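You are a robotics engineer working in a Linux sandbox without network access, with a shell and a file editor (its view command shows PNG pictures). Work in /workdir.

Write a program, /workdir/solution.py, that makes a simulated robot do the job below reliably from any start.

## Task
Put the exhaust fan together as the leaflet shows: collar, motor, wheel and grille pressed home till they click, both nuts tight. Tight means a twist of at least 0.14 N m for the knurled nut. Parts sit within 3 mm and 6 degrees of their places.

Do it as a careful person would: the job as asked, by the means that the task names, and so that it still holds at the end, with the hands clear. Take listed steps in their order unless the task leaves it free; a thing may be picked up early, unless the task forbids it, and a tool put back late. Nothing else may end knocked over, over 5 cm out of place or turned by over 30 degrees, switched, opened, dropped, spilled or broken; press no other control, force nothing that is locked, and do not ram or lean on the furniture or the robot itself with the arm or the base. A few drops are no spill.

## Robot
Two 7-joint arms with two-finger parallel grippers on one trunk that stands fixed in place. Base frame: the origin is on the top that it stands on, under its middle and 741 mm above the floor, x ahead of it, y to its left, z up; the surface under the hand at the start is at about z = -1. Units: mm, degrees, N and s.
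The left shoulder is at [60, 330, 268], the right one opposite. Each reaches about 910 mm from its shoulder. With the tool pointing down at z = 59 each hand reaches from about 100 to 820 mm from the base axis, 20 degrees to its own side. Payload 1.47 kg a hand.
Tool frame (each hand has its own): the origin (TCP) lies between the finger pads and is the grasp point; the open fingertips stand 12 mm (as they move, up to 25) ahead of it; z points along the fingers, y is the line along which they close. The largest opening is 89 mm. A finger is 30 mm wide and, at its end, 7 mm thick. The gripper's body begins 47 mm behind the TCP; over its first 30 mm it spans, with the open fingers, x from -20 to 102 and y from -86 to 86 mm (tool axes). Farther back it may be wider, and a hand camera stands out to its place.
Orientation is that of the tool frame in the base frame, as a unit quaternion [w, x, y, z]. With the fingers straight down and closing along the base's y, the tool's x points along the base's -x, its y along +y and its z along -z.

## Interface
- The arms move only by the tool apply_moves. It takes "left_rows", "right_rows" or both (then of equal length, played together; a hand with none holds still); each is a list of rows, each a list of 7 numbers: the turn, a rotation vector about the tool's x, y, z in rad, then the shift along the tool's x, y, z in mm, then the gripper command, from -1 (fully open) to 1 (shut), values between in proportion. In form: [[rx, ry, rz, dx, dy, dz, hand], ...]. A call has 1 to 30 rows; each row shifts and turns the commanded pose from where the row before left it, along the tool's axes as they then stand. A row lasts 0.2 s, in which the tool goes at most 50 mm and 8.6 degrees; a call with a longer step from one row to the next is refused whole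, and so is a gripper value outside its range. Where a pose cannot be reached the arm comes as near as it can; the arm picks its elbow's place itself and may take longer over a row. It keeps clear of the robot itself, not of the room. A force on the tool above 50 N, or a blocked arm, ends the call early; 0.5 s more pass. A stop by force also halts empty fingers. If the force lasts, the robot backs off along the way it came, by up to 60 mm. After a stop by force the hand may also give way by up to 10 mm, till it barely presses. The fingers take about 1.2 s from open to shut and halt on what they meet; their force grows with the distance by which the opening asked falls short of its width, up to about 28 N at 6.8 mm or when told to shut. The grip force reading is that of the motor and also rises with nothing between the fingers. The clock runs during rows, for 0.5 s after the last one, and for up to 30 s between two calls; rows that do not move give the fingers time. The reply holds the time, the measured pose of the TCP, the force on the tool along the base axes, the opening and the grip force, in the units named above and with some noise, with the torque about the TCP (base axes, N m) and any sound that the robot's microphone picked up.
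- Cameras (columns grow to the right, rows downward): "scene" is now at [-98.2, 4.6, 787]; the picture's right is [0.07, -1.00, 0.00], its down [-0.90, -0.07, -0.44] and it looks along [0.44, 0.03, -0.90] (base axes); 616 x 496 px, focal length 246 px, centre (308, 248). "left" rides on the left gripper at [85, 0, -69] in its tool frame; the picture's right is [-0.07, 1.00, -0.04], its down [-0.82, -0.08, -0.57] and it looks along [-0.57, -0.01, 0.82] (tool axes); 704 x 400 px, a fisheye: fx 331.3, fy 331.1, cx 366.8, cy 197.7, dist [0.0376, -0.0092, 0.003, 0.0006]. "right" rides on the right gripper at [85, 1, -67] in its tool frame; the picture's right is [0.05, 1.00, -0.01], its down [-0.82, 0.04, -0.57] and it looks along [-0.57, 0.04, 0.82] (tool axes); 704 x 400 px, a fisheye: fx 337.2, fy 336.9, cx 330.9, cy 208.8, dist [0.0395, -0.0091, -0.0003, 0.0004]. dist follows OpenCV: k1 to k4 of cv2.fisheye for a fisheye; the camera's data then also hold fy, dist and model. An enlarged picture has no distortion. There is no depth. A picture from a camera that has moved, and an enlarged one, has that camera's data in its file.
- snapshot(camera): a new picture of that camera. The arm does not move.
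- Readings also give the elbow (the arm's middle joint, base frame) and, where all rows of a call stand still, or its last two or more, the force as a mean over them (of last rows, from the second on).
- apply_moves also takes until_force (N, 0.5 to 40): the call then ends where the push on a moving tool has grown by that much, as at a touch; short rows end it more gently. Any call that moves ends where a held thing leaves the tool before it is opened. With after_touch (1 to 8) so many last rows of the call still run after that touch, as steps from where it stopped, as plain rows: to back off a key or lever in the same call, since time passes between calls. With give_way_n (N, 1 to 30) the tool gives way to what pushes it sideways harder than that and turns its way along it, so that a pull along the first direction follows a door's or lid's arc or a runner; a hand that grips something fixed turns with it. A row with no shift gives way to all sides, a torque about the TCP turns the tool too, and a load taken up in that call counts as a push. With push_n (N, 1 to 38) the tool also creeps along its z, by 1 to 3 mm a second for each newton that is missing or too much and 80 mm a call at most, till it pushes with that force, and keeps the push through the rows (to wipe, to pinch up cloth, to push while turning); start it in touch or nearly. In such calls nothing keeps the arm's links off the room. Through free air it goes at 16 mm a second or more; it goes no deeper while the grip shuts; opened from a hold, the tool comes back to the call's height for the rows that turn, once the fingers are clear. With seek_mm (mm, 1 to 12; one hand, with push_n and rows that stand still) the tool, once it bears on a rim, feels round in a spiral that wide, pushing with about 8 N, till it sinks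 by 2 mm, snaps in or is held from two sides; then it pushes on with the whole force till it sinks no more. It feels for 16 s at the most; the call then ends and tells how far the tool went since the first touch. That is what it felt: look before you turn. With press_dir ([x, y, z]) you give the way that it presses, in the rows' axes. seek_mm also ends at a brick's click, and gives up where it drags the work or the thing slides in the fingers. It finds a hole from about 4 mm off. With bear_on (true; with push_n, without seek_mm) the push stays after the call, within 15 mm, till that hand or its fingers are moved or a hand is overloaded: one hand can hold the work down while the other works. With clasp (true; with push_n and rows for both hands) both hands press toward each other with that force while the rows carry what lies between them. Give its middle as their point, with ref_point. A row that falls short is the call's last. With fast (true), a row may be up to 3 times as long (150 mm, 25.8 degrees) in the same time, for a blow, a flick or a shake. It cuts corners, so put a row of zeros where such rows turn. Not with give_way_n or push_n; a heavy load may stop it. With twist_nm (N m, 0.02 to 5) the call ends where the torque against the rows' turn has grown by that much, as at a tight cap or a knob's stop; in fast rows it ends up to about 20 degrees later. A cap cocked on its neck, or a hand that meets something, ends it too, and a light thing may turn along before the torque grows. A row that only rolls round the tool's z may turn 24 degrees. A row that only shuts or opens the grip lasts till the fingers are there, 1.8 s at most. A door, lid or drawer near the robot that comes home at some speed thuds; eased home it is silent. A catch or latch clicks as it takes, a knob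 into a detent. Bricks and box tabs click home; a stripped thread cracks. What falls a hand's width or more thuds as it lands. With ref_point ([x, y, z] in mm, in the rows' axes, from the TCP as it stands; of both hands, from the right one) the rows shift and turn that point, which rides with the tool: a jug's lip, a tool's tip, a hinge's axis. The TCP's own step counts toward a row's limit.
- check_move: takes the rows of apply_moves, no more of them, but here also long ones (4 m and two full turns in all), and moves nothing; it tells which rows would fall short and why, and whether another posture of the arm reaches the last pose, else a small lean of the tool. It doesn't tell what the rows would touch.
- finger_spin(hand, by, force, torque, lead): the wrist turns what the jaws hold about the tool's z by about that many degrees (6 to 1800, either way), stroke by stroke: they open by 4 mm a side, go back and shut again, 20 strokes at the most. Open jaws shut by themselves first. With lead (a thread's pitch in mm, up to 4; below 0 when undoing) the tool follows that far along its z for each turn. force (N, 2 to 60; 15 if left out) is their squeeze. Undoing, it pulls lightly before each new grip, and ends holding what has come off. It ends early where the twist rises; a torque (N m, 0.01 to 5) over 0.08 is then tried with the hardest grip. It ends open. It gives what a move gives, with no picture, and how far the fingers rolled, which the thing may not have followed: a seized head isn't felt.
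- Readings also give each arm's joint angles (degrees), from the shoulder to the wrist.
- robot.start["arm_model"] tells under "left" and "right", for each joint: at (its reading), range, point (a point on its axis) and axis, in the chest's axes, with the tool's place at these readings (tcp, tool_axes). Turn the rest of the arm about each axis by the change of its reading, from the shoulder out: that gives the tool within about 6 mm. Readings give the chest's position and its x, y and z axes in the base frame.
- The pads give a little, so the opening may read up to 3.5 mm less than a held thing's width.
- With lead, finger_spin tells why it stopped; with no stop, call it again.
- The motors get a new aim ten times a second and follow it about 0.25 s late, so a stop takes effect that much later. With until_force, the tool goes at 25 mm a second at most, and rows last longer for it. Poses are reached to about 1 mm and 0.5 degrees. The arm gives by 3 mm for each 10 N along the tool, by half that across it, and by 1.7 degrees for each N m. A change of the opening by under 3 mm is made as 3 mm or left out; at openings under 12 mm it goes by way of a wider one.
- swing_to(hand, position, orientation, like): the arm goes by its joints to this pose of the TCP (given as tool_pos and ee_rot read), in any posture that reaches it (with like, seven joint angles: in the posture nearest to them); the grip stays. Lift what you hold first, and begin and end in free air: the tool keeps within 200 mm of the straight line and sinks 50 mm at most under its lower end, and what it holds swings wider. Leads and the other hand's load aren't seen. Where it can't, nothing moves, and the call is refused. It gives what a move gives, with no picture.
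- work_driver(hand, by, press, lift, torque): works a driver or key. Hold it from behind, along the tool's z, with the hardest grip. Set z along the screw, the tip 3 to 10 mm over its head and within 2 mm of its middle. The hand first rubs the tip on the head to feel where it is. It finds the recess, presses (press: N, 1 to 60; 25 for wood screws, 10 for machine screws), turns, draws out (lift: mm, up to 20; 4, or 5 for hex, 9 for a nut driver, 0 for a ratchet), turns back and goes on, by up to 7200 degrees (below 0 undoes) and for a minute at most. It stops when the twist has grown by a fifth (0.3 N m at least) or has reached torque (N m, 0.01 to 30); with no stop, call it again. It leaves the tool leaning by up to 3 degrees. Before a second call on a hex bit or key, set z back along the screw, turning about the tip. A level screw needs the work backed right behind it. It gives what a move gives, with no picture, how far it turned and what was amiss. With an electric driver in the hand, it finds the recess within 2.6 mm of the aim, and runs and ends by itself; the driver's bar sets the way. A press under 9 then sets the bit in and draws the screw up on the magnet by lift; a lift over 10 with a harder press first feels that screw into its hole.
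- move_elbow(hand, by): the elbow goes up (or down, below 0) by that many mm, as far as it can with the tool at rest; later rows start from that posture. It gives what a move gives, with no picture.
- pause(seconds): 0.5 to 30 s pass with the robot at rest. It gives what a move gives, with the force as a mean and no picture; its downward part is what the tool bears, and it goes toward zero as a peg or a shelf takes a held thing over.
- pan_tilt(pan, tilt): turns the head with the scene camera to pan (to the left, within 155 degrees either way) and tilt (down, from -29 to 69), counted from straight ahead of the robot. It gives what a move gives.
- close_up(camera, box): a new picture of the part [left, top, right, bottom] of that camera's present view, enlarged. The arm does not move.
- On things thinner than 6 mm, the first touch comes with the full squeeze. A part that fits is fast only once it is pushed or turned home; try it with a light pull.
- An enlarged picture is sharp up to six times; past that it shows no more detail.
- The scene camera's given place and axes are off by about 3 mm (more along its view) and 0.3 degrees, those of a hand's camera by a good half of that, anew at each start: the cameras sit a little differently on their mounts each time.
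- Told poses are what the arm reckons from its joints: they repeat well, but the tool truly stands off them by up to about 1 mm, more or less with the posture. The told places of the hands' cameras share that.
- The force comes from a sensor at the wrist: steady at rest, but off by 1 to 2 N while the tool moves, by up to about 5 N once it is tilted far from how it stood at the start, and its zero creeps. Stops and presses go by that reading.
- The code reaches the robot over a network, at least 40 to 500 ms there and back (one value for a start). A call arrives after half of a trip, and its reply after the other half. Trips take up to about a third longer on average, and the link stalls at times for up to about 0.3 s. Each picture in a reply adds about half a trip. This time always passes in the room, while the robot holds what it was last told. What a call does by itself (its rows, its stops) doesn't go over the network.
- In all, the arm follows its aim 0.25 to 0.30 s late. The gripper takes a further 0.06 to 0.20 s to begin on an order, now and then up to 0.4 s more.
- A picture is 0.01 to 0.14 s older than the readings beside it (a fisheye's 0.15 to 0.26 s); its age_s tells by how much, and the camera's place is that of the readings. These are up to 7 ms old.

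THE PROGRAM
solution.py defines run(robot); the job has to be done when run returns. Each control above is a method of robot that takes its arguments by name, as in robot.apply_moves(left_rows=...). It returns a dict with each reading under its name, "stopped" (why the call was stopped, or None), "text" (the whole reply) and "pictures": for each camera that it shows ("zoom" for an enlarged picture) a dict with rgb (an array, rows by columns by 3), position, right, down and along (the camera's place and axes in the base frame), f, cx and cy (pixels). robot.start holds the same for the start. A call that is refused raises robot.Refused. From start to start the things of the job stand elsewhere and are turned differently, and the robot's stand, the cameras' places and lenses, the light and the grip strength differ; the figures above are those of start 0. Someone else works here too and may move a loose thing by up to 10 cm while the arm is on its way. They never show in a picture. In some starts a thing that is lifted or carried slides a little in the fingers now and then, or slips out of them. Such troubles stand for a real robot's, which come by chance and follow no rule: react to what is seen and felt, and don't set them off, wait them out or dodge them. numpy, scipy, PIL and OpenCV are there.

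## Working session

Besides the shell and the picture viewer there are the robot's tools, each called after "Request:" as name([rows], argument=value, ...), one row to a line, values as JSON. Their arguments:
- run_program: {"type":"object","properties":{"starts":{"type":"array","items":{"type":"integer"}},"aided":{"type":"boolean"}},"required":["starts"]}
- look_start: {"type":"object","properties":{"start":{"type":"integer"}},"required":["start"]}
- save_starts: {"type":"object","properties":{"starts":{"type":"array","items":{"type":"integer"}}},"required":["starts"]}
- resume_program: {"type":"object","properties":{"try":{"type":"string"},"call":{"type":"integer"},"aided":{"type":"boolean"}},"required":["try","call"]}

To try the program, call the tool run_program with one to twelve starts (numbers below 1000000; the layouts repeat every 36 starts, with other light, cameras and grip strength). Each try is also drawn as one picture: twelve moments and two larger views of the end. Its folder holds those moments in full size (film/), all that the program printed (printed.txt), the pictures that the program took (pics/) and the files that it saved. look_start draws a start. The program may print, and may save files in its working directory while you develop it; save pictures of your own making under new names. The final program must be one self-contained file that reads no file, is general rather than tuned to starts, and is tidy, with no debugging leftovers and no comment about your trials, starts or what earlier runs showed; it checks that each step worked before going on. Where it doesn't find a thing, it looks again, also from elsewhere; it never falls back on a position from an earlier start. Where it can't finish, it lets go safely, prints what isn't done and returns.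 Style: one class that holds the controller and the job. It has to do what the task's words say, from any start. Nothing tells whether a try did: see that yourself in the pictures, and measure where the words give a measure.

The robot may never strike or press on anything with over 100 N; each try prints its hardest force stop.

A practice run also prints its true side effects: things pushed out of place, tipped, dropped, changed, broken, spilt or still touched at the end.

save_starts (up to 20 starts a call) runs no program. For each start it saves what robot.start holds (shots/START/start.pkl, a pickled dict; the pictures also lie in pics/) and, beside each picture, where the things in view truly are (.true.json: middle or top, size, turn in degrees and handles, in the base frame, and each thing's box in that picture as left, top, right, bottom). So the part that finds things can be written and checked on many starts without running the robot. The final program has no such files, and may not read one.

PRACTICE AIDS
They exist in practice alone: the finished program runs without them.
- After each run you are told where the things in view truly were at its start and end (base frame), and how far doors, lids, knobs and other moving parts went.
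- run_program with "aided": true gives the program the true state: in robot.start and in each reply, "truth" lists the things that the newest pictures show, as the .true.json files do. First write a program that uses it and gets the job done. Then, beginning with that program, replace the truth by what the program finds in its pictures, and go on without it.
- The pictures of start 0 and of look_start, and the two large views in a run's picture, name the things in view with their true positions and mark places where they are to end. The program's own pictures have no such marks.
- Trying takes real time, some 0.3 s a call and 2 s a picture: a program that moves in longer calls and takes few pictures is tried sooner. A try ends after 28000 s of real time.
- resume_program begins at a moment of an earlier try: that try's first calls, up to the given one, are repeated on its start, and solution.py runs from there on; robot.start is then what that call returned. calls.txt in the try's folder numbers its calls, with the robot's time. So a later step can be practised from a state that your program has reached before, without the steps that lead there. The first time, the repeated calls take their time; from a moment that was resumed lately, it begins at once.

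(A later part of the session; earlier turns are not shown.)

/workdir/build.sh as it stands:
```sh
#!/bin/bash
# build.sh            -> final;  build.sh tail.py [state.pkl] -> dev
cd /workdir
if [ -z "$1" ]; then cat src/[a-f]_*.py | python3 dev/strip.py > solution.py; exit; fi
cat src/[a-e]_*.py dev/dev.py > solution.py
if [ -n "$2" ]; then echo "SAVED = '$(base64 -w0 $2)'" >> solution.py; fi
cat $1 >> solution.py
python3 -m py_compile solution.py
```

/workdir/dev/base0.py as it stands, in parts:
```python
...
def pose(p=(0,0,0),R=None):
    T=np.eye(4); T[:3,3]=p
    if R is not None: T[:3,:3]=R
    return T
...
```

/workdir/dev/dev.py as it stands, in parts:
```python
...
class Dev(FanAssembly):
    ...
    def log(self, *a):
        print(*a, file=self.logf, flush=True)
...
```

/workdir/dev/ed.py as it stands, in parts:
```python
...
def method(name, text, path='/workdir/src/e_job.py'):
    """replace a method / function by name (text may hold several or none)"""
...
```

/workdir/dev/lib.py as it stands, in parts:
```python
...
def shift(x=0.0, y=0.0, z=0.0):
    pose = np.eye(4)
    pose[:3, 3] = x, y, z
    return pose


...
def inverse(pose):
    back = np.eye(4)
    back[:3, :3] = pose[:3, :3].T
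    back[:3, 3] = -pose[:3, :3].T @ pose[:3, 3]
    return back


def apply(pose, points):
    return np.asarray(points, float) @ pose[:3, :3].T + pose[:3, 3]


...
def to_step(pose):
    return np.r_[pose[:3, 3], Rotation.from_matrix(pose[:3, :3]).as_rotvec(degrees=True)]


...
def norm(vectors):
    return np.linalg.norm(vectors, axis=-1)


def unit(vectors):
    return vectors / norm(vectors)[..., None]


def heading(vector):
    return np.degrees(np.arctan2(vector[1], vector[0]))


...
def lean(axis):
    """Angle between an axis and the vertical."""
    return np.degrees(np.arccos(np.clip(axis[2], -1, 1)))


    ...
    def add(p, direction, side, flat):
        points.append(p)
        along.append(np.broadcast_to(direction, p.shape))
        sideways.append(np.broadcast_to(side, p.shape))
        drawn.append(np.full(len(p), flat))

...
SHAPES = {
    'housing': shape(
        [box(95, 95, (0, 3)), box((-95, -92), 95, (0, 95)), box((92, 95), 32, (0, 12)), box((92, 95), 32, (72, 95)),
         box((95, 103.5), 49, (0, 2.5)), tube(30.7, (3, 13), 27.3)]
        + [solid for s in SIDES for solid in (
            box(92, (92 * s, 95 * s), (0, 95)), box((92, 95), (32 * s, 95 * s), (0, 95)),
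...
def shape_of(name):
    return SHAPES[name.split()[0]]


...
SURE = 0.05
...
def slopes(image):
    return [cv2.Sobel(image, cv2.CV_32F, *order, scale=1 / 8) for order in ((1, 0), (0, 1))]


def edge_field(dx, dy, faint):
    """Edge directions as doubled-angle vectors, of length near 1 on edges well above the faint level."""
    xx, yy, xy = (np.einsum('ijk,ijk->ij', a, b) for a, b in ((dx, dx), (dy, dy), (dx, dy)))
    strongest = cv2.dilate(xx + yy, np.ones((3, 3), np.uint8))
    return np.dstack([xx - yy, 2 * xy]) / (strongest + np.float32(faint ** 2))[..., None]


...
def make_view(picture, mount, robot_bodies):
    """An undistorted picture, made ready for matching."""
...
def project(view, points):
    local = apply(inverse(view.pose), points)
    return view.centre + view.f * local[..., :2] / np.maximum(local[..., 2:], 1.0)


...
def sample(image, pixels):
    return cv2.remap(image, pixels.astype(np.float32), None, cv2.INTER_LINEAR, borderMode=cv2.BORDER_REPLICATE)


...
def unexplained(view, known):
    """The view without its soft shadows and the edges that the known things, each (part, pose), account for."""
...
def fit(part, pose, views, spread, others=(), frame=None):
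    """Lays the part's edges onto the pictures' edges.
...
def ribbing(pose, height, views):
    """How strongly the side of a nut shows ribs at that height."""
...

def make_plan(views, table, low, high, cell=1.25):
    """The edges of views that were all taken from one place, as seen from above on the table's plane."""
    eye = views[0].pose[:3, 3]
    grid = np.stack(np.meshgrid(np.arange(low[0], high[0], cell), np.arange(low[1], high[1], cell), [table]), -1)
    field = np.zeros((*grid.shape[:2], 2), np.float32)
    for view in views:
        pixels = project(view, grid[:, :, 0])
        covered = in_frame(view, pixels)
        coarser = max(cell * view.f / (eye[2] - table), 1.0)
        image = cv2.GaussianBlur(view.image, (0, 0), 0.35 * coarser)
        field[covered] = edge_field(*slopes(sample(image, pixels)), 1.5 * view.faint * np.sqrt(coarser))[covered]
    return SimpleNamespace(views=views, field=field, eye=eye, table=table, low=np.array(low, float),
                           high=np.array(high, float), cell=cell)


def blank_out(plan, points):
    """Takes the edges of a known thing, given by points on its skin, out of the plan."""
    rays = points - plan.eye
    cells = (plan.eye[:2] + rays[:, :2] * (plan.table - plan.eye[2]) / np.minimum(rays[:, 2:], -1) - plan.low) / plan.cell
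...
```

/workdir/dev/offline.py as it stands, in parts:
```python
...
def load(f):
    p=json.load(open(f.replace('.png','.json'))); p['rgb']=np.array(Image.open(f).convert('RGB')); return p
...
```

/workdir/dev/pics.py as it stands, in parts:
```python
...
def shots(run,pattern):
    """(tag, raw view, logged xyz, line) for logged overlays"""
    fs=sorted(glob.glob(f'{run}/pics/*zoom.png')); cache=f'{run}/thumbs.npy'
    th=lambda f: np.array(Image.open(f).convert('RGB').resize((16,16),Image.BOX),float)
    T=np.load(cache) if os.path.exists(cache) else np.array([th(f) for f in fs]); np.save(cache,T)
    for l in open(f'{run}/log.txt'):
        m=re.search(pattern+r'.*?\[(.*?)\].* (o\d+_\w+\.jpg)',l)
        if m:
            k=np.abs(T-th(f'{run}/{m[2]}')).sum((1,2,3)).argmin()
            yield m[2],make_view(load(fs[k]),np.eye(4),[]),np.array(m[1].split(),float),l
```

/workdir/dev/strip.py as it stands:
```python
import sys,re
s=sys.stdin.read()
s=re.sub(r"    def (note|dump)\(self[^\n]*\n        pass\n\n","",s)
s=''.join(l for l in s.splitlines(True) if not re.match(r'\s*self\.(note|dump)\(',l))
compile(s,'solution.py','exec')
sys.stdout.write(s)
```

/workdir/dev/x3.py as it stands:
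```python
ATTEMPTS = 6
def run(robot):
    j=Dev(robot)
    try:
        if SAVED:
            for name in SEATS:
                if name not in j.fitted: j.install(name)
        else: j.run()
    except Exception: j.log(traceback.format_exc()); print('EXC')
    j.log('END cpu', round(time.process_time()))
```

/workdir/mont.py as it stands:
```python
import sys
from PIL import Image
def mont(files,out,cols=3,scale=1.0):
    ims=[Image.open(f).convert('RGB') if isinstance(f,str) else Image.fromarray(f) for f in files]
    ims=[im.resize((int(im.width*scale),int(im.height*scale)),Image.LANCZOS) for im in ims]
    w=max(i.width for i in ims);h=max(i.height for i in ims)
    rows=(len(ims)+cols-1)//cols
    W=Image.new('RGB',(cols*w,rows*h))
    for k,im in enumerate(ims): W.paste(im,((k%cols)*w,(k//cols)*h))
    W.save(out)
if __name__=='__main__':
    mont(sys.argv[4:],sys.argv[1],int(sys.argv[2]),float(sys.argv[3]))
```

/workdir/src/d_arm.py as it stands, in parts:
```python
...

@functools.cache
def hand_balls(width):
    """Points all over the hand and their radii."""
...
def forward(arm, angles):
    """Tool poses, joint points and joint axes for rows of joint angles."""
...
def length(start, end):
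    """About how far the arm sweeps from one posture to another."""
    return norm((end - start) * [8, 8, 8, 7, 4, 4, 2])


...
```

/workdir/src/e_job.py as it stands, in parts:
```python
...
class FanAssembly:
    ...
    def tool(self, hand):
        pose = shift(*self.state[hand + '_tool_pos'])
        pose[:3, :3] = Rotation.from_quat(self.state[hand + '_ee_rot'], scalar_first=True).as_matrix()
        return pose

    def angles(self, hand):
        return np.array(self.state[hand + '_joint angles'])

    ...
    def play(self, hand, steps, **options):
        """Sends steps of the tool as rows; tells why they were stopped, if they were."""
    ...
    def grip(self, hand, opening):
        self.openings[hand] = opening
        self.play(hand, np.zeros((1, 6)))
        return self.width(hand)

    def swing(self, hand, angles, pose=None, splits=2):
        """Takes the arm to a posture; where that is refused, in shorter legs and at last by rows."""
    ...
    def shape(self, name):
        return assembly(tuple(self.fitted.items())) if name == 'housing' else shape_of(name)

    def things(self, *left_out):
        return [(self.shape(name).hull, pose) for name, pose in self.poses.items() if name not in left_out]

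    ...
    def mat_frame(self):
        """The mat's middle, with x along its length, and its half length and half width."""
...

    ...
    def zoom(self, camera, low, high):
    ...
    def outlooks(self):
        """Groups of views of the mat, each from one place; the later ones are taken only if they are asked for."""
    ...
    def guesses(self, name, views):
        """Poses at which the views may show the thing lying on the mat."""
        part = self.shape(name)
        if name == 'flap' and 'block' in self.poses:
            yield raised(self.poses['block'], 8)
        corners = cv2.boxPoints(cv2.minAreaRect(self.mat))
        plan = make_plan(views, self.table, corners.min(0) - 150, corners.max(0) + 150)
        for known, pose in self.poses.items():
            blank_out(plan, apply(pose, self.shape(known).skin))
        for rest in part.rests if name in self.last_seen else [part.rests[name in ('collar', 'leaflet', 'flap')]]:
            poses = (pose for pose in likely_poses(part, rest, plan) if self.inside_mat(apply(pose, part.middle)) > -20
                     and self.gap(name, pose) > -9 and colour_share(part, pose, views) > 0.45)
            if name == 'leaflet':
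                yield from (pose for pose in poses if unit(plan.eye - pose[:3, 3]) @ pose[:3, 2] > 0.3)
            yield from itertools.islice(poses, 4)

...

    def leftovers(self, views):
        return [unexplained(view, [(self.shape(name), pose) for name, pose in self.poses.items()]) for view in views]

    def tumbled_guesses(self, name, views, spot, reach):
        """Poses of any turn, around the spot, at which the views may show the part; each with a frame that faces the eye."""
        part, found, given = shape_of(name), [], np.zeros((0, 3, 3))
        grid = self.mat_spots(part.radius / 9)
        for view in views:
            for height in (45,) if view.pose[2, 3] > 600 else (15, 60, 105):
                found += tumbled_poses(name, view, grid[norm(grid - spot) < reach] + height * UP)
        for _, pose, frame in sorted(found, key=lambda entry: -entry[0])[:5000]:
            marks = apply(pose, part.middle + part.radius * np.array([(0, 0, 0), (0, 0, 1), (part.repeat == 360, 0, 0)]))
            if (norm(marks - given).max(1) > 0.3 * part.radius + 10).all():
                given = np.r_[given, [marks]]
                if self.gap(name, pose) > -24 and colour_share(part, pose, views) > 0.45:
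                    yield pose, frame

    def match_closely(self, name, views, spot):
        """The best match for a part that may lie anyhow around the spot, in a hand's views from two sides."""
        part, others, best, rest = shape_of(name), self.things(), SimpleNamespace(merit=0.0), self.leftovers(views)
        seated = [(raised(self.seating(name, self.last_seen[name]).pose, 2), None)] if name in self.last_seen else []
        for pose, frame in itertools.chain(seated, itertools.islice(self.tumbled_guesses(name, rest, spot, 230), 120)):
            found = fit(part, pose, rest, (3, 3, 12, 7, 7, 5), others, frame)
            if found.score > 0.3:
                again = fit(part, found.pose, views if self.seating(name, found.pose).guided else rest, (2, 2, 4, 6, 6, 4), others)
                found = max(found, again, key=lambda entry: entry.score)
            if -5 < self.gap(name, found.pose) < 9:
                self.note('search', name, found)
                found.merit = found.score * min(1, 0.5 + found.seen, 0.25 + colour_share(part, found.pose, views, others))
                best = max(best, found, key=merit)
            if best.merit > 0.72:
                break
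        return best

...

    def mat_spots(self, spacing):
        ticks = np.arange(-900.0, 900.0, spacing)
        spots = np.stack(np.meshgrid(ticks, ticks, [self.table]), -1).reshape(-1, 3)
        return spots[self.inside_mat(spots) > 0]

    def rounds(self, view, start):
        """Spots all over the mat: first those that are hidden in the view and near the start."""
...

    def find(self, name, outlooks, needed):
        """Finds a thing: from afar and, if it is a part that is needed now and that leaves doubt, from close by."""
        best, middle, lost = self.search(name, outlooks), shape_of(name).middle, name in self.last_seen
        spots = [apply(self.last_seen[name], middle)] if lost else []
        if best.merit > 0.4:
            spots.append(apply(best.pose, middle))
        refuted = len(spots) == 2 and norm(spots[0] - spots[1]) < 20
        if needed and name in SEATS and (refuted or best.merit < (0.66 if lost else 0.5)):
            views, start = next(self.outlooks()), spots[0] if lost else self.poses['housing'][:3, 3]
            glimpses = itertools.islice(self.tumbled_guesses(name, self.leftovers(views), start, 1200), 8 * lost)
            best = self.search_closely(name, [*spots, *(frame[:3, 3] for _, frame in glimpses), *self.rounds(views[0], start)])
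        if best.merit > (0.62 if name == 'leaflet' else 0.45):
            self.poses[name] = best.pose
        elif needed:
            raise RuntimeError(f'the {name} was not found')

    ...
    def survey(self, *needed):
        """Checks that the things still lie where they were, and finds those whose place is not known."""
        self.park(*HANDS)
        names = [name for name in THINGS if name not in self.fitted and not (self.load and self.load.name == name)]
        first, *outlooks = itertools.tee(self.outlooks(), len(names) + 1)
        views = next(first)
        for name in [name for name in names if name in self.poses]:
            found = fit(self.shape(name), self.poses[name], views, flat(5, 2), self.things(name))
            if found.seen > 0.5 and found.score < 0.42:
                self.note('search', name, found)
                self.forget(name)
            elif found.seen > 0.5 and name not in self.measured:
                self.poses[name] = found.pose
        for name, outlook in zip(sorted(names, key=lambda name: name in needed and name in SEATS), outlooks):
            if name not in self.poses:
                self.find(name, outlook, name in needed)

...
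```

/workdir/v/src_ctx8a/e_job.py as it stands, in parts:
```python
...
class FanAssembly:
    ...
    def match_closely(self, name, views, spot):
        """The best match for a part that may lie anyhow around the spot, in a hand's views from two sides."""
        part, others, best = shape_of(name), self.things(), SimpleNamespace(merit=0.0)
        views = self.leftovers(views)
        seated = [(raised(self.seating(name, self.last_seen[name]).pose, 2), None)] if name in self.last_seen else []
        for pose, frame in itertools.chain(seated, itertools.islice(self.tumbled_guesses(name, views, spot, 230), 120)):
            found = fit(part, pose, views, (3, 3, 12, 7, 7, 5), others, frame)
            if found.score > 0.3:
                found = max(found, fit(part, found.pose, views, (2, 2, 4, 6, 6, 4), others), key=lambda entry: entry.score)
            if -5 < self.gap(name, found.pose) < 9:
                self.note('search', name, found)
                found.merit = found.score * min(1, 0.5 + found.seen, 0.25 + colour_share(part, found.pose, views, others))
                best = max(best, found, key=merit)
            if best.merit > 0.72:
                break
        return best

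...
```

```bash
cd /workdir && cat > dev/x8.py <<'E'
ATTEMPTS = 7
class Chaos(Dev):
    P = 0.45
    fuse = None
    def pick(self, way):
        if not hasattr(self, 'rng'): self.rng = np.random.default_rng(int(abs(self.poses['housing'][0, 3]) * 1000)); self.dropped = set()
        super().pick(way)
        self.fuse = self.rng.uniform(0, 1) if way.name not in self.dropped and self.rng.random() < self.P else None
    def route(self, hand, goal):
        stops = super().route(hand, goal)
        if self.load and self.load.hand == hand and self.fuse is not None:
            way = np.array([self.angles(hand), *stops]); L = np.r_[0, np.cumsum(length(way[:-1], way[1:]))]
            at = self.fuse * L[-1]; self.fuse = None; self.dropped.add(self.load.name)
            q = np.array([np.interp(at, L, c) for c in way.T])
            for s in way[1:][L[1:] < at]: self.swing(hand, s)
            self.swing(hand, q)
            nxt = forward(self.arms[hand], np.array([[np.interp(at + 150, L, c) for c in way.T]]))[0][0]
            step = to_step(inverse(self.tool(hand)) @ nxt); step = step / max(3, norm(step[:3]) / 35, norm(step[3:]) / 8)
            self.log('CHAOS', self.load.name, self.tool(hand)[:3, 3]); print('chaos', self.load.name)
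            self.openings[hand] = min(self.load.width + 25, 89); load = self.load
            self.load = None; self.play(hand, np.tile(step, (3, 1))); self.load = load
            self.grip(hand, 0)
        return stops
def run(robot):
    j=Chaos(robot)
    try: j.run()
    except Exception: j.log(traceback.format_exc()); print('EXC')
    j.log('END cpu', round(time.process_time()))
E
./build.sh dev/x8.py
```

```text
(no output)
```

Request:
run_program(starts=[120,121,123,124,125,126,127,128,129,131])

```text
start 120: the program ran to its end; ended at 1752 s after 650 calls; force stops 0; side effects: none; picture: runs/043_start120/film.png
truly, at the start (base frame, mm): fan housing middle [498.0, -30.0, 50.0], turned -86.0 degrees; damper flap middle [144.0, 113.0, 48.0], turned 138.0 degrees; inlet plate middle [242.0, -110.0, 8.0], turned 8.0 degrees; duct collar middle [859.0, 16.0, 30.0], turned -123.0 degrees; fan motor middle [718.0, 50.0, 24.0], turned -158.0 degrees; blower wheel middle [305.0, 100.0, 19.0], turned 146.0 degrees; knurled nut middle [255.0, 203.0, 5.0], turned -36.0 degrees; knurled nut middle [432.0, 233.0, 5.0], turned 177.0 degrees; fan grille middle [848.0, -219.0, 24.0], turned -180.0 degrees; leaflet middle [469.0, -365.0, 129.0], turned 174.0 degrees; slotted block middle [143.0, 114.0, 14.0], turned 138.0 degrees
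truly, at the end (base frame, mm): fan housing middle [490.0, 44.0, 50.0], turned -84.0 degrees; damper flap middle [501.0, -69.0, 55.0], turned 95.0 degrees; inlet plate middle [242.0, -110.0, 8.0], turned 8.0 degrees; duct collar middle [502.0, -81.0, 49.0], turned -84.0 degrees; fan motor middle [489.0, 48.0, 28.0], turned 97.0 degrees; blower wheel middle [276.0, 73.0, 19.0], turned 67.0 degrees; knurled nut middle [255.0, 203.0, 5.0], turned -36.0 degrees; knurled nut middle [432.0, 233.0, 5.0], turned 177.0 degrees; fan grille middle [848.0, -219.0, 24.0], turned -180.0 degrees
chaos collar
Trying again, as the collar slipped out of the fingers.
Trying again, as the collar lay where no hand could get at it.
Trying again, as the collar lay where no hand could get at it.
Trying again, as the collar slipped out of the fingers.
Trying again, as the collar slipped out of the fingers.
Trying again, as the housing is no longer where it was.
chaos flap
Trying again, as the flap slipped out of the fingers.
Trying again, as the motor slipped out of the fingers.
Trying again, as the motor slipped out of the fingers.
chaos motor
Trying again, as the motor slipped out of the fingers.
chaos wheel
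Trying again, as the wheel slipped out of the fingers.
Trying again, as the wheel lay where no hand could get at it.
Trying again, as the wheel lay where no hand could get at it.
Trying again, as the wheel lay where no hand could get at it.
Trying again, as the wheel lay where no hand could get at it.
Trying again, as the wheel lay where no hand could get at it.
Trying again, as the wheel lay where no hand could get at it.
Stopped, as the wheel could not be fitted. Not done: wheel, plate, nut 1, nut 2, grille.

start 121: the program did not end by itself; ended at 292 s after 127 calls; force stops 0; side effects: none; picture: runs/043_start121/film.png
truly, at the start (base frame, mm): fan housing middle [326.0, -26.0, 46.0], turned 94.0 degrees; damper flap middle [165.0, -431.0, 44.0], turned -97.0 degrees; inlet plate middle [456.0, -315.0, 4.0], turned -176.0 degrees; duct collar middle [250.0, -314.0, 26.0], turned 8.0 degrees; fan motor middle [141.0, 155.0, 20.0], turned 132.0 degrees; blower wheel middle [218.0, 324.0, 15.0], turned 7.0 degrees; knurled nut middle [179.0, 17.0, 1.0], turned -40.0 degrees; knurled nut middle [137.0, -4.0, 1.0], turned 111.0 degrees; fan grille middle [458.0, 352.0, 20.0], turned -31.0 degrees; leaflet middle [678.0, -43.0, 125.0], turned -87.0 degrees
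truly, at the end (base frame, mm): fan housing middle [326.0, -26.0, 46.0], turned 94.0 degrees; damper flap middle [165.0, -431.0, 44.0], turned -97.0 degrees; inlet plate middle [456.0, -315.0, 4.0], turned -176.0 degrees; duct collar middle [317.0, 99.0, 45.0], turned 94.0 degrees; fan motor middle [141.0, 155.0, 20.0], turned 132.0 degrees; blower wheel middle [218.0, 324.0, 15.0], turned 7.0 degrees; knurled nut middle [179.0, 17.0, 1.0], turned -40.0 degrees; knurled nut middle [137.0, -4.0, 1.0], turned 111.0 degrees; fan grille middle [458.0, 352.0, 20.0], turned -31.0 degrees
chaos collar
Trying again, as the collar slipped out of the fingers.
Trying again, as the flap is no longer where it was.

start 123: the program ran to its end; ended at 2143 s after 763 calls; force stops 0; side effects: none; picture: runs/043_start123/film.png
truly, at the start (base frame, mm): fan housing middle [307.0, 135.0, 52.0], turned 79.0 degrees; damper flap middle [268.0, -308.0, 51.0], turned -46.0 degrees; inlet plate middle [457.0, -225.0, 10.0], turned -78.0 degrees; duct collar middle [102.0, -179.0, 33.0], turned 146.0 degrees; fan motor middle [509.0, 199.0, 27.0], turned 109.0 degrees; blower wheel middle [198.0, 487.0, 22.0], turned -158.0 degrees; knurled nut middle [206.0, 357.0, 7.0], turned 85.0 degrees; knurled nut middle [376.0, -60.0, 7.0], turned -158.0 degrees; fan grille middle [401.0, 525.0, 27.0], turned 23.0 degrees; leaflet middle [658.0, 117.0, 131.0], turned -87.0 degrees
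truly, at the end (base frame, mm): fan housing middle [307.0, 136.0, 52.0], turned 79.0 degrees; damper flap middle [329.0, 247.0, 58.0], turned 79.0 degrees; inlet plate middle [308.0, 132.0, 105.0], turned -101.0 degrees; duct collar middle [332.0, 259.0, 52.0], turned 78.0 degrees; fan motor middle [307.0, 132.0, 31.0], turned 116.0 degrees; blower wheel middle [307.0, 132.0, 60.0], turned 117.0 degrees; knurled nut middle [322.0, 209.0, 104.0], turned -46.0 degrees; fan grille middle [307.0, 132.0, 116.0], turned -11.0 degrees
chaos collar
Trying again, as the collar slipped out of the fingers.
Trying again, as the collar slipped out of the fingers.
chaos flap
Trying again, as the flap slipped out of the fingers.
Trying again, as the flap lay where no hand could get at it.
chaos motor
Trying again, as the motor slipped out of the fingers.
Trying again, as the motor is no longer where it was.
Trying again, as the motor is no longer where it was.
chaos plate
Trying again, as the plate slipped out of the fingers.
chaos nut 1
Trying again, as the nut 1 slipped out of the fingers.
Trying again, as the nut 1 lies another way round.
Trying again, as the nut 1 lies another way round.
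Trying again, as the nut 1 lies another way round.
Trying again, as the nut 1 lies another way round.
Trying again, as the nut 1 lies another way round.
chaos nut 2
Trying again, as the nut 2 slipped out of the fingers.
Trying again, as the nut 2 lies another way round.
The fan is assembled.

start 124: the simulator could not run this start; take another

start 125: the simulator could not run this start; take another

start 126: the simulator could not run this start; take another

start 127: the program ran to its end; ended at 1942 s after 679 calls; force stops 0; side effects: none; picture: runs/043_start127/film.png
truly, at the start (base frame, mm): fan housing middle [558.0, 50.0, 44.0], turned 176.0 degrees; damper flap middle [145.0, 191.0, 42.0], turned 177.0 degrees; inlet plate middle [298.0, -58.0, 2.0], turned 86.0 degrees; duct collar middle [781.0, 171.0, 24.0], turned -71.0 degrees; fan motor middle [474.0, 306.0, 18.0], turned 54.0 degrees; blower wheel middle [302.0, 191.0, 13.0], turned -68.0 degrees; knurled nut middle [561.0, 189.0, -1.0], turned -26.0 degrees; knurled nut middle [181.0, 88.0, -1.0], turned -97.0 degrees; fan grille middle [835.0, -39.0, 18.0], turned 176.0 degrees; leaflet middle [575.0, -283.0, 123.0], turned -177.0 degrees; slotted block middle [144.0, 191.0, 8.0], turned 177.0 degrees
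truly, at the end (base frame, mm): fan housing middle [609.0, 43.0, 44.0], turned 176.0 degrees; damper flap middle [497.0, 50.0, 49.0], turned 176.0 degrees; inlet plate middle [613.0, 42.0, 97.0], turned -3.0 degrees; duct collar middle [484.0, 51.0, 43.0], turned 176.0 degrees; fan motor middle [613.0, 43.0, 22.0], turned -4.0 degrees; blower wheel middle [613.0, 43.0, 51.0], turned -68.0 degrees; knurled nut middle [534.0, 48.0, 96.0], turned -156.0 degrees; knurled nut middle [692.0, 37.0, 96.0], turned -108.0 degrees; fan grille middle [613.0, 43.0, 107.0], turned 87.0 degrees
chaos collar
Trying again, as the collar slipped out of the fingers.
chaos motor
Trying again, as the motor slipped out of the fingers.
chaos wheel
Trying again, as the wheel slipped out of the fingers.
Trying again, as the wheel lay where no hand could get at it.
chaos nut 2
Trying again, as the nut 2 slipped out of the fingers.
chaos grille
Trying again, as the grille slipped out of the fingers.
The fan is assembled.

start 128: the program ran to its end; ended at 1241 s after 491 calls; force stops 0; side effects: none; picture: runs/043_start128/film.png
truly, at the start (base frame, mm): fan housing middle [275.0, -65.0, 50.0], turned -82.0 degrees; damper flap middle [296.0, -486.0, 49.0], turned -48.0 degrees; inlet plate middle [516.0, -458.0, 8.0], turned -113.0 degrees; duct collar middle [239.0, -312.0, 31.0], turned 87.0 degrees; fan motor middle [467.0, 88.0, 25.0], turned -31.0 degrees; blower wheel middle [162.0, 184.0, 20.0], turned 25.0 degrees; knurled nut middle [260.0, -400.0, 5.0], turned -156.0 degrees; knurled nut middle [22.0, -230.0, 5.0], turned 64.0 degrees; fan grille middle [449.0, 274.0, 25.0], turned 176.0 degrees; leaflet middle [683.0, -74.0, 129.0], turned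 -89.0 degrees; slotted block middle [297.0, -487.0, 15.0], turned -48.0 degrees
truly, at the end (base frame, mm): fan housing middle [273.0, -65.0, 50.0], turned -81.0 degrees; damper flap middle [289.0, -175.0, 56.0], turned 99.0 degrees; inlet plate middle [272.0, -60.0, 103.0], turned -81.0 degrees; duct collar middle [292.0, -189.0, 50.0], turned -81.0 degrees; fan motor middle [272.0, -60.0, 29.0], turned -82.0 degrees; blower wheel middle [272.0, -60.0, 58.0], turned -114.0 degrees; knurled nut middle [284.0, -139.0, 102.0], turned -113.0 degrees; fan grille middle [272.0, -60.0, 114.0], turned -171.0 degrees
chaos collar
Trying again, as the collar slipped out of the fingers.
chaos wheel
Trying again, as the wheel slipped out of the fingers.
Trying again, as the plate was not between the fingers.
The fan is assembled.

start 129: the simulator could not run this start; take another

start 131: the program ran to its end; ended at 1081 s after 462 calls; force stops 0; side effects: none; picture: runs/043_start131/film.png
truly, at the start (base frame, mm): fan housing middle [389.0, -84.0, 54.0], turned 32.0 degrees; damper flap middle [230.0, -403.0, 52.0], turned -117.0 degrees; inlet plate middle [483.0, -323.0, 12.0], turned 13.0 degrees; duct collar middle [438.0, -571.0, 34.0], turned -77.0 degrees; fan motor middle [216.0, 187.0, 28.0], turned 25.0 degrees; blower wheel middle [92.0, 125.0, 23.0], turned 166.0 degrees; knurled nut middle [125.0, -187.0, 9.0], turned -156.0 degrees; knurled nut middle [295.0, -297.0, 9.0], turned -28.0 degrees; fan grille middle [383.0, 209.0, 28.0], turned -75.0 degrees; leaflet middle [668.0, -66.0, 133.0], turned -85.0 degrees; slotted block middle [230.0, -404.0, 18.0], turned -117.0 degrees
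truly, at the end (base frame, mm): 
chaos collar
Trying again, as the collar slipped out of the fingers.
Trying again, as the motor was not between the fingers.
Trying again, as the wheel slipped out of the fingers.
Trying again, as the wheel slipped out of the fingers.
chaos plate
Trying again, as the plate slipped out of the fingers.
Trying again, as the plate slipped out of the fingers.
chaos nut 1
Trying again, as the nut 1 slipped out of the fingers.
Trying again, as the nut 1 lies another way round.
Trying again, as the nut 1 lies another way round.
Trying again, as the nut 1 lies another way round.
Trying again, as the nut 1 lies another way round.
Trying again, as the nut 1 lies another way round.
Trying again, as the nut 1 lies another way round.
Stopped, as the nut 1 could not be fitted. Not done: nut 1, nut 2, grille.
```

```bash
cd /workdir; free -m; df -h /workdir /tmp | cat; du -sh runs; ls runs | grep 043; tail -5 runs/043_start121/log.txt | cut -c1-200; tail -3 runs/043_start121/printed.txt; tail -3 runs/043_start121/calls.txt; cat /sys/fs/cgroup/memory.max /sys/fs/cgroup/memory.events 2>/dev/null; ls runs/043_start124 | head; for s in 120 123 127 128 131; do tail -1 runs/043_start$s/log.txt; done
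```

```text
               total        used        free      shared  buff/cache   available
Mem:            3984         384        3482          13         370        3600
Swap:              0           0           0
Filesystem      Size  Used Avail Use% Mounted on
/dev/vda        252G   12G   70G  15% /
/dev/vda        252G   12G   70G  15% /
11G	runs
043_start120
043_start121
043_start123
043_start124
043_start125
043_start126
043_start127
043_start128
043_start129
043_start131
115 270.6 swing r [380.4,-446.3,560.5] q[-23,-8,3,67,0,121,0] dq3 w22.1/0.1  
   search flap 0.00/0.00 [ 166.62 -432.95    0.33] d  
   search flap 0.37/1.00 [-21.22 543.16  -7.67] d  
   search flap 0.00/0.00 [ 166.62 -432.95    0.33] d  
   search flap 0.71/0.95 [ 167.18 -430.88    0.33] d  
chaos collar
Trying again, as the collar slipped out of the fingers.
Trying again, as the flap is no longer where it was.
125 284.9 s close_up
126 290.5 s close_up
127 291.9 s close_up
log.txt
o001_housing.jpg
o002_collar.jpg
o003_collar.jpg
o004_collar.jpg
o005_collar.jpg
o006_housing.jpg
o007_collar.jpg
o008_housing.jpg
o009_collar.jpg
END cpu 667
END cpu 557
END cpu 578
END cpu 253
END cpu 240
```

```bash
cd /workdir && (dmesg 2>/dev/null | grep -i "killed process\|out of memory" | tail -8 | cut -c1-220); for s in 124 125 126 129; do echo "== $s"; grep -v search runs/043_start$s/log.txt | tail -3 | cut -c1-160; done; python3 -c "
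from PIL import Image; import glob,collections
print(collections.Counter(Image.open(f).size for f in glob.glob('runs/043_start128/pics/*.png')).most_common(8))"
```

```text
== 124
162 445.9 apply l [648.9,29.2,210.1] F[-0.6,0.2,-0.3] T[-0.03,-0.09,0.0] w0.0/22.0 {'until_force': 15} 
== state 162 motor_2
163 449.4 swing l [379.4,447.0,560.6] q[-19,-8,-1,68,0,121,0] dq1 w0.0/21.3  
== 125
146 343.1 swing r [378.7,-446.6,561.4] q[-20,-8,0,67,0,121,0] dq1 w0.0/21.9  
163 412.0 swing l [456.6,50.8,332.1] q[19,1,16,99,0,80,65] dq16 w0.0/20.7  
166 416.3 swing l [456.3,159.9,331.8] q[22,-9,1,110,0,80,53] dq1 w0.0/20.9  
== 126
240 435.9 swing r [379.5,-446.8,560.1] q[-20,-8,0,68,0,120,0] dq0 w0.0/21.0  
257 512.0 swing r [379.2,-114.7,338.5] q[32,-18,1,117,0,81,64] dq2 w0.0/21.0  
260 516.2 swing r [380.3,-3.7,337.2] q[42,-4,4,104,0,81,75] dq4 w0.0/20.2  
== 129
   cpu 213
== state 101 collar_3
102 326.0 swing l [379.1,446.1,559.8] q[-16,-9,-4,68,-1,120,0] dq5 w0.0/20.7  
[((704, 704), 85), ((616, 496), 76), ((704, 400), 2)]
```

```bash
cd /workdir && python3 - <<'E'
from dev.ed import *
sub(V,'''@functools.cache
def aspects(name):''','''@functools.lru_cache(1)
def aspects(name):''')
method('make_plan','''
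def make_plan(views, table, low, high, cell=1.25):
    """The edges of views that were all taken from one place, as seen from above on the table's plane."""
    eye, size = views[0].pose[:3, 3], np.ceil((high - low) / cell).astype(int)
    field = np.zeros((*size[::-1], 2), np.float32)
    for view in views:
        to_pixels = (np.c_[view.f * np.eye(3, 2), [*view.centre, 1]]
                     @ (inverse(view.pose) @ shift(*low, table))[:3, [0, 1, 3]] * [cell, cell, 1])
        coarser = max(cell * view.f / (eye[2] - table), 1.0)
        layers = cv2.GaussianBlur(view.image, (0, 0), 0.35 * coarser), np.pad(np.full(view.size[::-1] - 6, 255, np.uint8), 3)
        image, inside = (cv2.warpPerspective(layer, to_pixels, size, flags=cv2.INTER_LINEAR | cv2.WARP_INVERSE_MAP,
                                             borderMode=cv2.BORDER_REPLICATE) for layer in layers)
        left, top, width, height = cv2.boundingRect(inside)
        patch = np.s_[max(top - 3, 0):top + height + 3, max(left - 3, 0):left + width + 3]
        edges = edge_field(*slopes(image[patch]), 1.5 * view.faint * np.sqrt(coarser))
        np.copyto(field[patch], edges, where=inside[patch][..., None] == 255)
    return SimpleNamespace(field=field, eye=eye, table=table, low=low, high=high, cell=cell)
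''',V)
method('mat_spots','''
    def mat_spots(self, spacing):
        frame, *halves = self.mat_frame()
        ticks = [np.arange(spacing / 2 - half, half, spacing) for half in halves]
        return apply(frame, np.stack(np.meshgrid(*ticks, [self.table]), -1).reshape(-1, 3))
''')
method('leftovers','''
    def leftover(self, view):
        return unexplained(view, [(self.shape(name), pose) for name, pose in self.poses.items()])
''')
sub(J,'''        for view in views:
            for height in (45,)''','''        for view in map(self.leftover, views):
            for height in (45,)''')
sub(J,'''        part, others, best, rest = shape_of(name), self.things(), SimpleNamespace(merit=0.0), self.leftovers(views)
''','''        part, others, best = shape_of(name), self.things(), SimpleNamespace(merit=0.0)
        rest = [self.leftover(view) for view in views]
''')
sub(J,"self.tumbled_guesses(name, rest, spot, 230)","self.tumbled_guesses(name, views, spot, 230)")
sub(J,"self.tumbled_guesses(name, self.leftovers(views), start, 1200)","self.tumbled_guesses(name, views, start, 1200)")
sub(J,"def find(self, name, outlooks, needed):","def find(self, name, views, outlooks, needed):")
sub(J,"views, start = next(self.outlooks()), spots[0] if lost else self.poses['housing'][:3, 3]","start = spots[0] if lost else self.poses['housing'][:3, 3]")
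sub(J,"self.find(name, outlook, name in needed)","self.find(name, views, outlook, name in needed)")
E
grep -n "plan\.views" src/*.py; for n in collar "nut 1"; do python3 -m dev.t_mem "$n"; done
cat > dev/t17.py <<'E'
from dev.offline import *
G={}; exec(''.join(open(f).read() for f in sorted(glob.glob('/workdir/v/src_ctx8a/[a-c]_*.py'))),G)
for ns in (range(222,228),[254],[256]):
    S=[make_view(load(f'runs/039_start94/pics/{n}_zoom.png'),np.eye(4),[]) for n in ns]
    lo,hi=np.array([-250,-700],np.float32),np.array([900.3,800.7],np.float32)
    t=time.time(); a=G['make_plan'](S,-8.,lo,hi).field; t1=time.time(); b=make_plan(S,-8.,lo,hi).field
    print(a.shape,b.shape,np.abs(a).mean(),np.abs(a-b).mean(),(np.abs(a-b)>0.2).mean(),t1-t,time.time()-t1)
E
python3 -m dev.t17
```

```text
import peak 94 now 94 py [0, 0]
scene peak 191 now 191 py [82, 90]
search peak 263 now 228 py [97, 152]
import peak 94 now 94 py [0, 0]
scene peak 191 now 192 py [82, 90]
search peak 264 now 214 py [87, 152]
(1201, 921, 2) (1201, 921, 2) 0.07006375 6.777251e-06 3.6162408995037614e-06 0.5591237545013428 0.11491179466247559
(1201, 921, 2) (1201, 921, 2) 0.034941074 5.868037e-06 4.520301124379702e-07 0.0975642204284668 0.04085683822631836
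(1201, 921, 2) (1201, 921, 2) 0.04185944 8.8302395e-06 7.684511911445492e-06 0.09812784194946289 0.045567989349365234Traceback (most recent call last):
  File "<frozen runpy>", line 203, in _run_module_as_main
  File "<frozen runpy>", line 88, in _run_code
  File "/workdir/dev/t_mem.py", line 12, in <module>
    L=job.leftovers(S); mem('left')
      ^^^^^^^^^^^^^
AttributeError: 'FanAssembly' object has no attribute 'leftovers'. Did you mean: 'leftover'?
Traceback (most recent call last):
  File "/workdir/dev/t_mem.py", line 12, in <module>
    L=job.leftovers(S); mem('left')
      ^^^^^^^^^^^^^
AttributeError: 'FanAssembly' object has no attribute 'leftovers'. Did you mean: 'leftover'?
```

```bash
cd /workdir && ./lg 043_start131 150 | awk '/CHAOS nut/{f=1} f' | grep -v "cpu\|search nut . 0\.[0-4]" | head -24; ./lg 043_start123 150 | awk '/CHAOS nut/{f=1} f' | grep "measure nut\|PLAN\|CHAOS\|TROUB" | head -44; ./lg 043_start120 150 | awk '/CHAOS wheel/{f=1} f' | grep -v "cpu\|search wheel 0\.[0-4]" | head -14
```

```text
CHAOS nut 1 [ 295.1 -289. 117.7]
 RAISED in apply_moves the nut 1 slipped out of the fingers 844.9 [ 301.2 -229.5 160.2] None
 TROUBLE the nut 1 slipped out of the fingers
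== state 378 nut 1_1
 search nut 1 0.92/1.00 [ 240.88 -263.68 1.2 ] d
 PLAN nut 1 left 23 (13, np.int64(7)) 2.9 False
 measure nut 1 0.90/1.00 [ 237.76 -264.5 1.2 ] d [-2.26 2.29 -0. -0. -0. 0. ] o051_nut1.jpg
 TROUBLE the nut 1 lies another way round
== state 392 nut 1_2
 PLAN nut 1 left 23 (52, np.int64(7)) 17.8 True
 measure nut 1 0.92/1.00 [ 237.37 -263.79 18.2 ] d [-0.78 0.19 0. 0. -0. 0. ] o052_nut1.jpg
 TROUBLE the nut 1 lies another way round
== state 406 nut 1_3
 PLAN nut 1 left 23 (13, np.int64(7)) 3.0 False
 measure nut 1 0.89/1.00 [ 237.61 -264.58 1.2 ] d [-0.56 -0.59 -0. -0. -0. 0. ] o053_nut1.jpg
 TROUBLE the nut 1 lies another way round
== state 419 nut 1_4
 PLAN nut 1 left 23 (52, np.int64(7)) 17.9 True
 measure nut 1 0.93/1.00 [ 237.38 -263.98 18.2 ] d [-0.63 0.06 0. 0. -0. -0. ] o054_nut1.jpg
 TROUBLE the nut 1 lies another way round
== state 433 nut 1_5
 PLAN nut 1 left 23 (13, np.int64(7)) 3.0 False
 measure nut 1 0.90/1.00 [ 237.65 -264.42 1.2 ] d [-0.24 -0.45 -0. -0. -0. 0. ] o055_nut1.jpg
 TROUBLE the nut 1 lies another way round
CHAOS nut 1 [421.5 205.3 207.1]
 TROUBLE the nut 1 slipped out of the fingers
 PLAN nut 1 left 23 (11, np.int64(8)) 4.4 False
 measure nut 1 0.97/1.00 [435.89 227.71 -0.33] d [-0.61 2.91 -0. -0. -0. 0.01] o054_nut1.jpg
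 TROUBLE the nut 1 lies another way round
 PLAN nut 1 left 23 (52, np.int64(7)) 16.8 True
 measure nut 1 0.90/1.00 [434.39 226.89 16.67] d [ 1.46 0.89 0. 0. -0. -0. ] o055_nut1.jpg
 TROUBLE the nut 1 lies another way round
 PLAN nut 1 left 23 (11, np.int64(8)) 4.9 False
 measure nut 1 0.97/1.00 [435.95 227.64 -0.33] d [ 1.72 -0.13 -0. -0. -0. -0.01] o056_nut1.jpg
 TROUBLE the nut 1 lies another way round
 PLAN nut 1 left 23 (52, np.int64(7)) 16.8 True
 measure nut 1 0.89/1.00 [434.37 226.84 16.66] d [ 1.48 0.97 0. 0. -0. -0. ] o057_nut1.jpg
 TROUBLE the nut 1 lies another way round
 PLAN nut 1 left 23 (11, np.int64(8)) 4.9 False
 measure nut 1 0.97/1.00 [436.15 227.79 -0.34] d [ 2.02 -0.07 -0. -0. -0. -0.01] o058_nut1.jpg
 TROUBLE the nut 1 lies another way round
 PLAN nut 1 left 23 (52, np.int64(7)) 16.8 True
 measure nut 1 0.89/1.00 [434.41 226.93 16.66] d [ 1.62 1.07 0. 0. -0. -0. ] o059_nut1.jpg
 PLAN nut 1 right 23 (10, np.int64(7)) 8.3 False
 measure nut 1 0.92/1.00 [485.33 105.96 10.95] d [-0. 5.33 2.54 -2.7 -0. 0. ] o061_nut1.jpg
 measure nut 1 0.87/1.00 [290.42 54.05 102.17] d [ 0.42 -0.24 -0.41 -0.21 0.53 -0.02] o066_nut1.jpg
 measure nut 1 0.85/1.00 [291.96 54. 98.23] d [-0.97 1.17 -3.94 0.23 -0.08 0.3 ] o069_nut1.jpg
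 PLAN nut 2 right 23 (14, np.int64(7)) 4.4 False
 measure nut 2 0.84/1.00 [205.87 357.25 0.18] d [ 3.32 -1.55 -0. 0. -0. 0.03] o070_nut2.jpg
CHAOS nut 2 [284.5 314.2 152.9]
 TROUBLE the nut 2 slipped out of the fingers
 PLAN nut 2 left 23 (6, np.int64(4)) 9.9 True
 measure nut 2 0.84/1.00 [476.88 379.72 11.46] d [ 0. -2.41 -0.31 -4.12 -0. -0. ] o071_nut2.jpg
 TROUBLE the nut 2 lies another way round
 PLAN nut 2 left 23 (18, np.int64(4)) 9.7 True
 measure nut 2 0.84/1.00 [465.8 392.29 11.46] d [ 0. -0.05 0.25 -0.04 0. 0. ] o072_nut2.jpg
 PLAN nut 2 left 23 (10, np.int64(7)) 8.5 False
 measure nut 2 0.87/1.00 [480.65 109.31 11.46] d [ 0. 0.65 -0.81 0.04 0. -0. ] o074_nut2.jpg
 measure nut 2 0.86/1.00 [323.8 207.28 101.08] d [-0.18 0.22 0.3 0.13 -0.04 0.08] o079_nut2.jpg
 measure nut 2 0.86/1.00 [322.35 208.95 95.16] d [ 1.77 -1.36 -5.91 -0.18 -0.16 0.1 ] o082_nut2.jpg
 PLAN grille left 36 (3, np.int64(0)) 0.6 False
CHAOS wheel [377.6 91.9 187.4]
 RAISED in apply_moves the wheel slipped out of the fingers 1204.9 [401.3 80.6 197.1] None
 TROUBLE the wheel slipped out of the fingers
== state 474 wheel_1
 search wheel 0.54/0.08 [ 217.39 -401.04 51.62] d
 search wheel 0.61/1.00 [244.39 77.24 43.03] d
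 search wheel 0.96/0.07 [ 246.57 -459.14 43.02] d
 search wheel 0.61/1.00 [243.67 82.17 43.02] d
 search wheel 0.68/1.00 [243.79 80.69 43.5 ] d
 search wheel 0.70/1.00 [243.87 80.71 43.6 ] d
500 1308.8 apply l [280.1,123.7,62.1] F[-0.1,0.2,1.6] w0.0/22.9 uf3 TOUCH
 TROUBLE the wheel lay where no hand could get at it
== state 503 wheel_2
 search wheel 0.61/1.00 [278.33 70.14 43.02] d
```

```bash
cd /workdir && sed -i "/^L=job.leftovers/d; s/tumbled_guesses(name,L,/tumbled_guesses(name,S,/; s/; del L//" dev/t_mem.py && for n in collar "nut 1"; do python3 -m dev.t_mem "$n" | tail -5; done; python3 mont.py v/m.png 4 0.45 runs/043_start131/o05[1-4]_nut1.jpg runs/043_start123/o05[4-7]_nut1.jpg
```

```text
glimpse peak 348 now 320 py [137, 194]
rounds peak 348 now 320 py [137, 137]
wide peak 348 now 323 py [181, 195]
match peak 368 now 369 py [189, 231]
plan peak 368 now 369 py [190, 192]
glimpse peak 286 now 254 py [92, 151]
rounds peak 286 now 254 py [93, 93]
wide peak 286 now 285 py [137, 150]
match peak 376 now 341 py [145, 234]
plan peak 376 now 341 py [145, 196]
```

View /workdir/v/m.png

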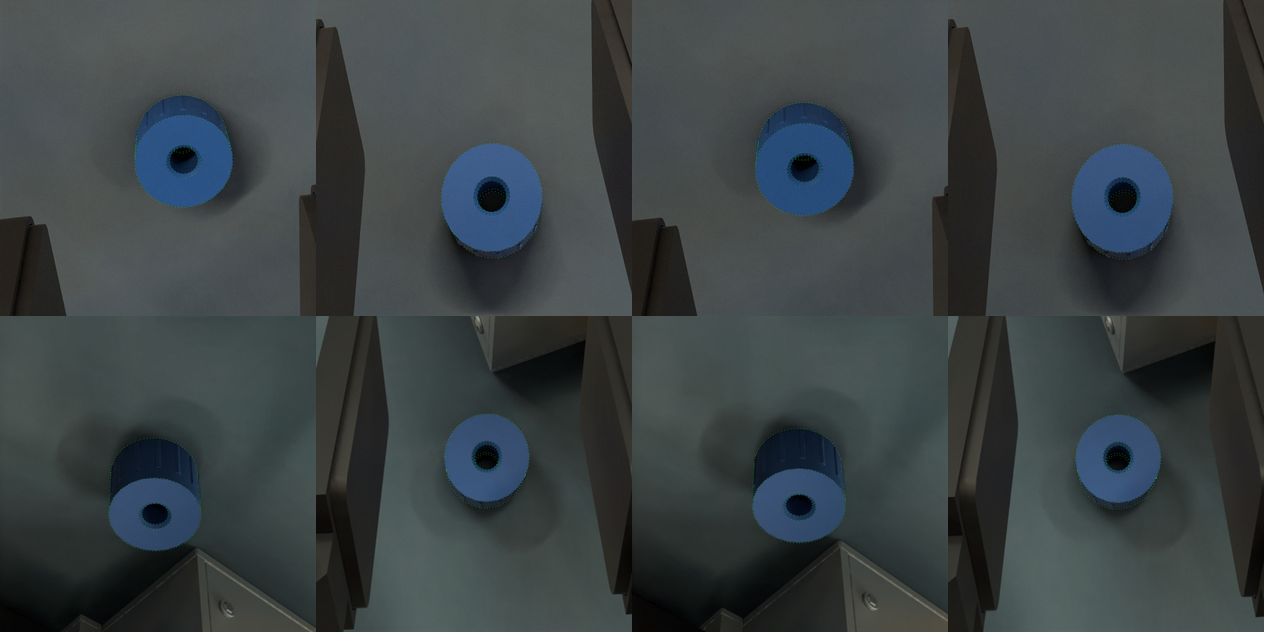

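```bash
cd /workdir && cat > dev/t17.py <<'E'
from dev.pics import *
R=[]
for r in sorted(glob.glob('runs/04[013]_start*')+glob.glob('runs/03[689]_start*')):
    if not glob.glob(r+'/pics/*zoom.png'): continue
    for tag,v,xyz,l in shots(r,'measure nut'):
        if xyz[2]>3.5: continue
        f=fit(SHAPES['nut'],shift(*xyz),[v],(3,3,1.5,SURE,SURE,1))
        if f.score<0.7: continue
        a=lean(unit(v.pose[:3,3]-f.pose[:3,3]))
        R.append((a,ribbing(f.pose,14.7,[v])/ribbing(f.pose,2.3,[v]),r[5:].replace('start','')))
print(' '.join(f'{a:.0f}:{b:.1f}'+(f'({r})' if b<1.2 else '') for a,b,r in sorted(R)))
E
python3 -m dev.t17; python3 - <<'E'
import json,glob,numpy as np
from PIL import Image
o=[]
for f in sorted(glob.glob('/workdir/runs/043_start120/pics/*zoom.json'))[::-1]:
    p=json.load(open(f))
    if 250<p['position'][2]<500:
        d=np.array([276,73,20])-p['position']; u=np.array([d@p['right'],d@p['down']])/(d@p['along'])*p['f']+[p['cx'],p['cy']]
        if (u>130).all() and (u<570).all(): o.append(Image.open(f[:-4]+'png').crop((*(u-130).astype(int),*(u-130).astype(int)+260)).resize((390,390)))
    if len(o)==3: break
W=Image.new('RGB',(1170,390)); [W.paste(x,(390*i,0)) for i,x in enumerate(o)]; W.save('/workdir/v/m.png')
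E
```

```text
1:4.9 5:1.1(043_127) 10:1.6 10:2.4 12:1.7 12:3.7 19:0.5(043_131) 19:2.9 19:0.4(043_131) 19:7.6 19:0.4(043_131) 20:3.9 20:2.6 20:3.9 20:2.3 21:6.3 22:1.5 22:2.3 26:3.4 26:1.7 26:2.9 27:3.7 27:2.4 27:2.0 27:4.8 27:3.0 27:4.6 27:3.6 27:3.3 27:4.8 27:3.8 27:3.4 28:2.3 28:3.5 28:4.4 28:2.5 28:3.0 28:4.0 28:3.8 28:3.2 28:1.4 28:3.5 28:2.0 28:3.9 28:4.5 28:1.3 28:6.0 28:6.7 28:3.8 28:4.0 28:3.1 28:5.0 29:6.7 29:3.5 29:3.1 29:2.3 29:2.6 29:4.7 29:2.8 29:5.0 30:2.0 30:2.8 30:3.2 30:2.8 31:2.8 31:4.6 31:6.5 32:4.9 32:3.0 32:10.0 33:3.0 33:4.8 33:5.1 33:2.1 34:3.5 34:3.0 34:1.6 34:3.1 34:3.2 34:2.4 35:7.2 35:2.5 35:3.5 35:0.2(043_123) 35:2.6 35:4.5 35:0.2(043_123) 35:3.0 35:2.2 35:2.0 35:2.7 35:0.2(043_123) 35:4.7 36:2.8 36:4.1 36:4.7 36:11.1 37:1.9 37:2.7 37:3.8 37:6.2 37:1.7 37:3.5 37:3.3 40:3.9 43:3.1 44:7.1 44:3.6 44:2.9 44:3.8 45:7.4 45:3.8 46:1.4 46:1.3 46:5.7 46:7.8 46:7.8 47:8.4 47:5.5 53:3.6 53:2.6 53:6.0 54:3.0
```

View /workdir/v/m.png

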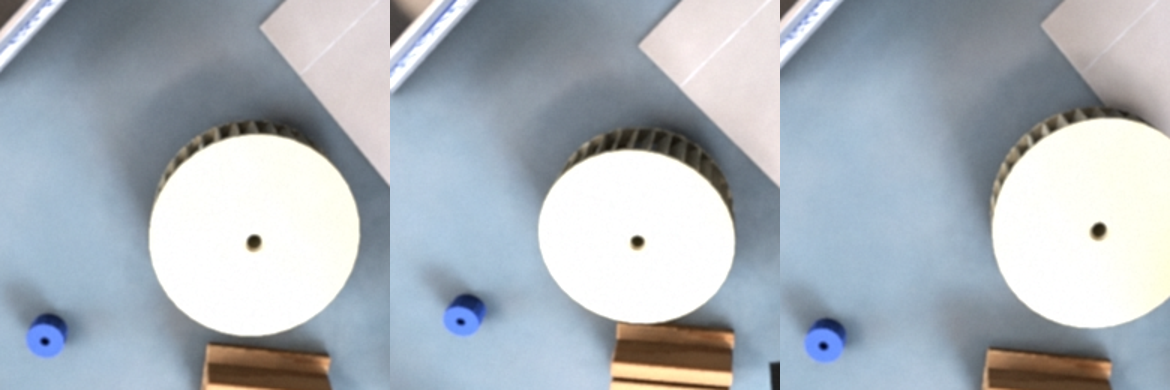

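```bash
cd /workdir && python3 - <<'E'
from dev.ed import *
method('ribbing','''
def ribbing(pose, height, views):
    """How strongly a nut shows ribs at that height, in those views that show enough of its side."""
    total = 0.0
    for view in views:
        eye = unit(apply(inverse(pose), view.pose[:3, 3]))
        if 16 < lean(eye) < 164:
            angles = np.radians(heading(eye) + np.arange(-42, 43, 3))
            ring = apply(pose, np.c_[11.6 * np.cos(angles), 11.6 * np.sin(angles), np.full(len(angles), height)])
            rings = project(view, ring + np.linspace(-0.6, 0.6, 5)[:, None, None] * pose[:3, 2])
            total += norm(np.diff(sample(view.image, rings).mean(0), 2, axis=0)).mean()
    return total
''',V)
E
sed -i "s/j.log('END cpu', round(time.process_time()))/import resource; j.log('END cpu', round(time.process_time()), 'MB', resource.getrusage(0).ru_maxrss >> 10)/" dev/x8.py dev/x3.py; rm -rf runs/00* runs/01*; ./build.sh dev/x8.py
```

```text
(no output)
```

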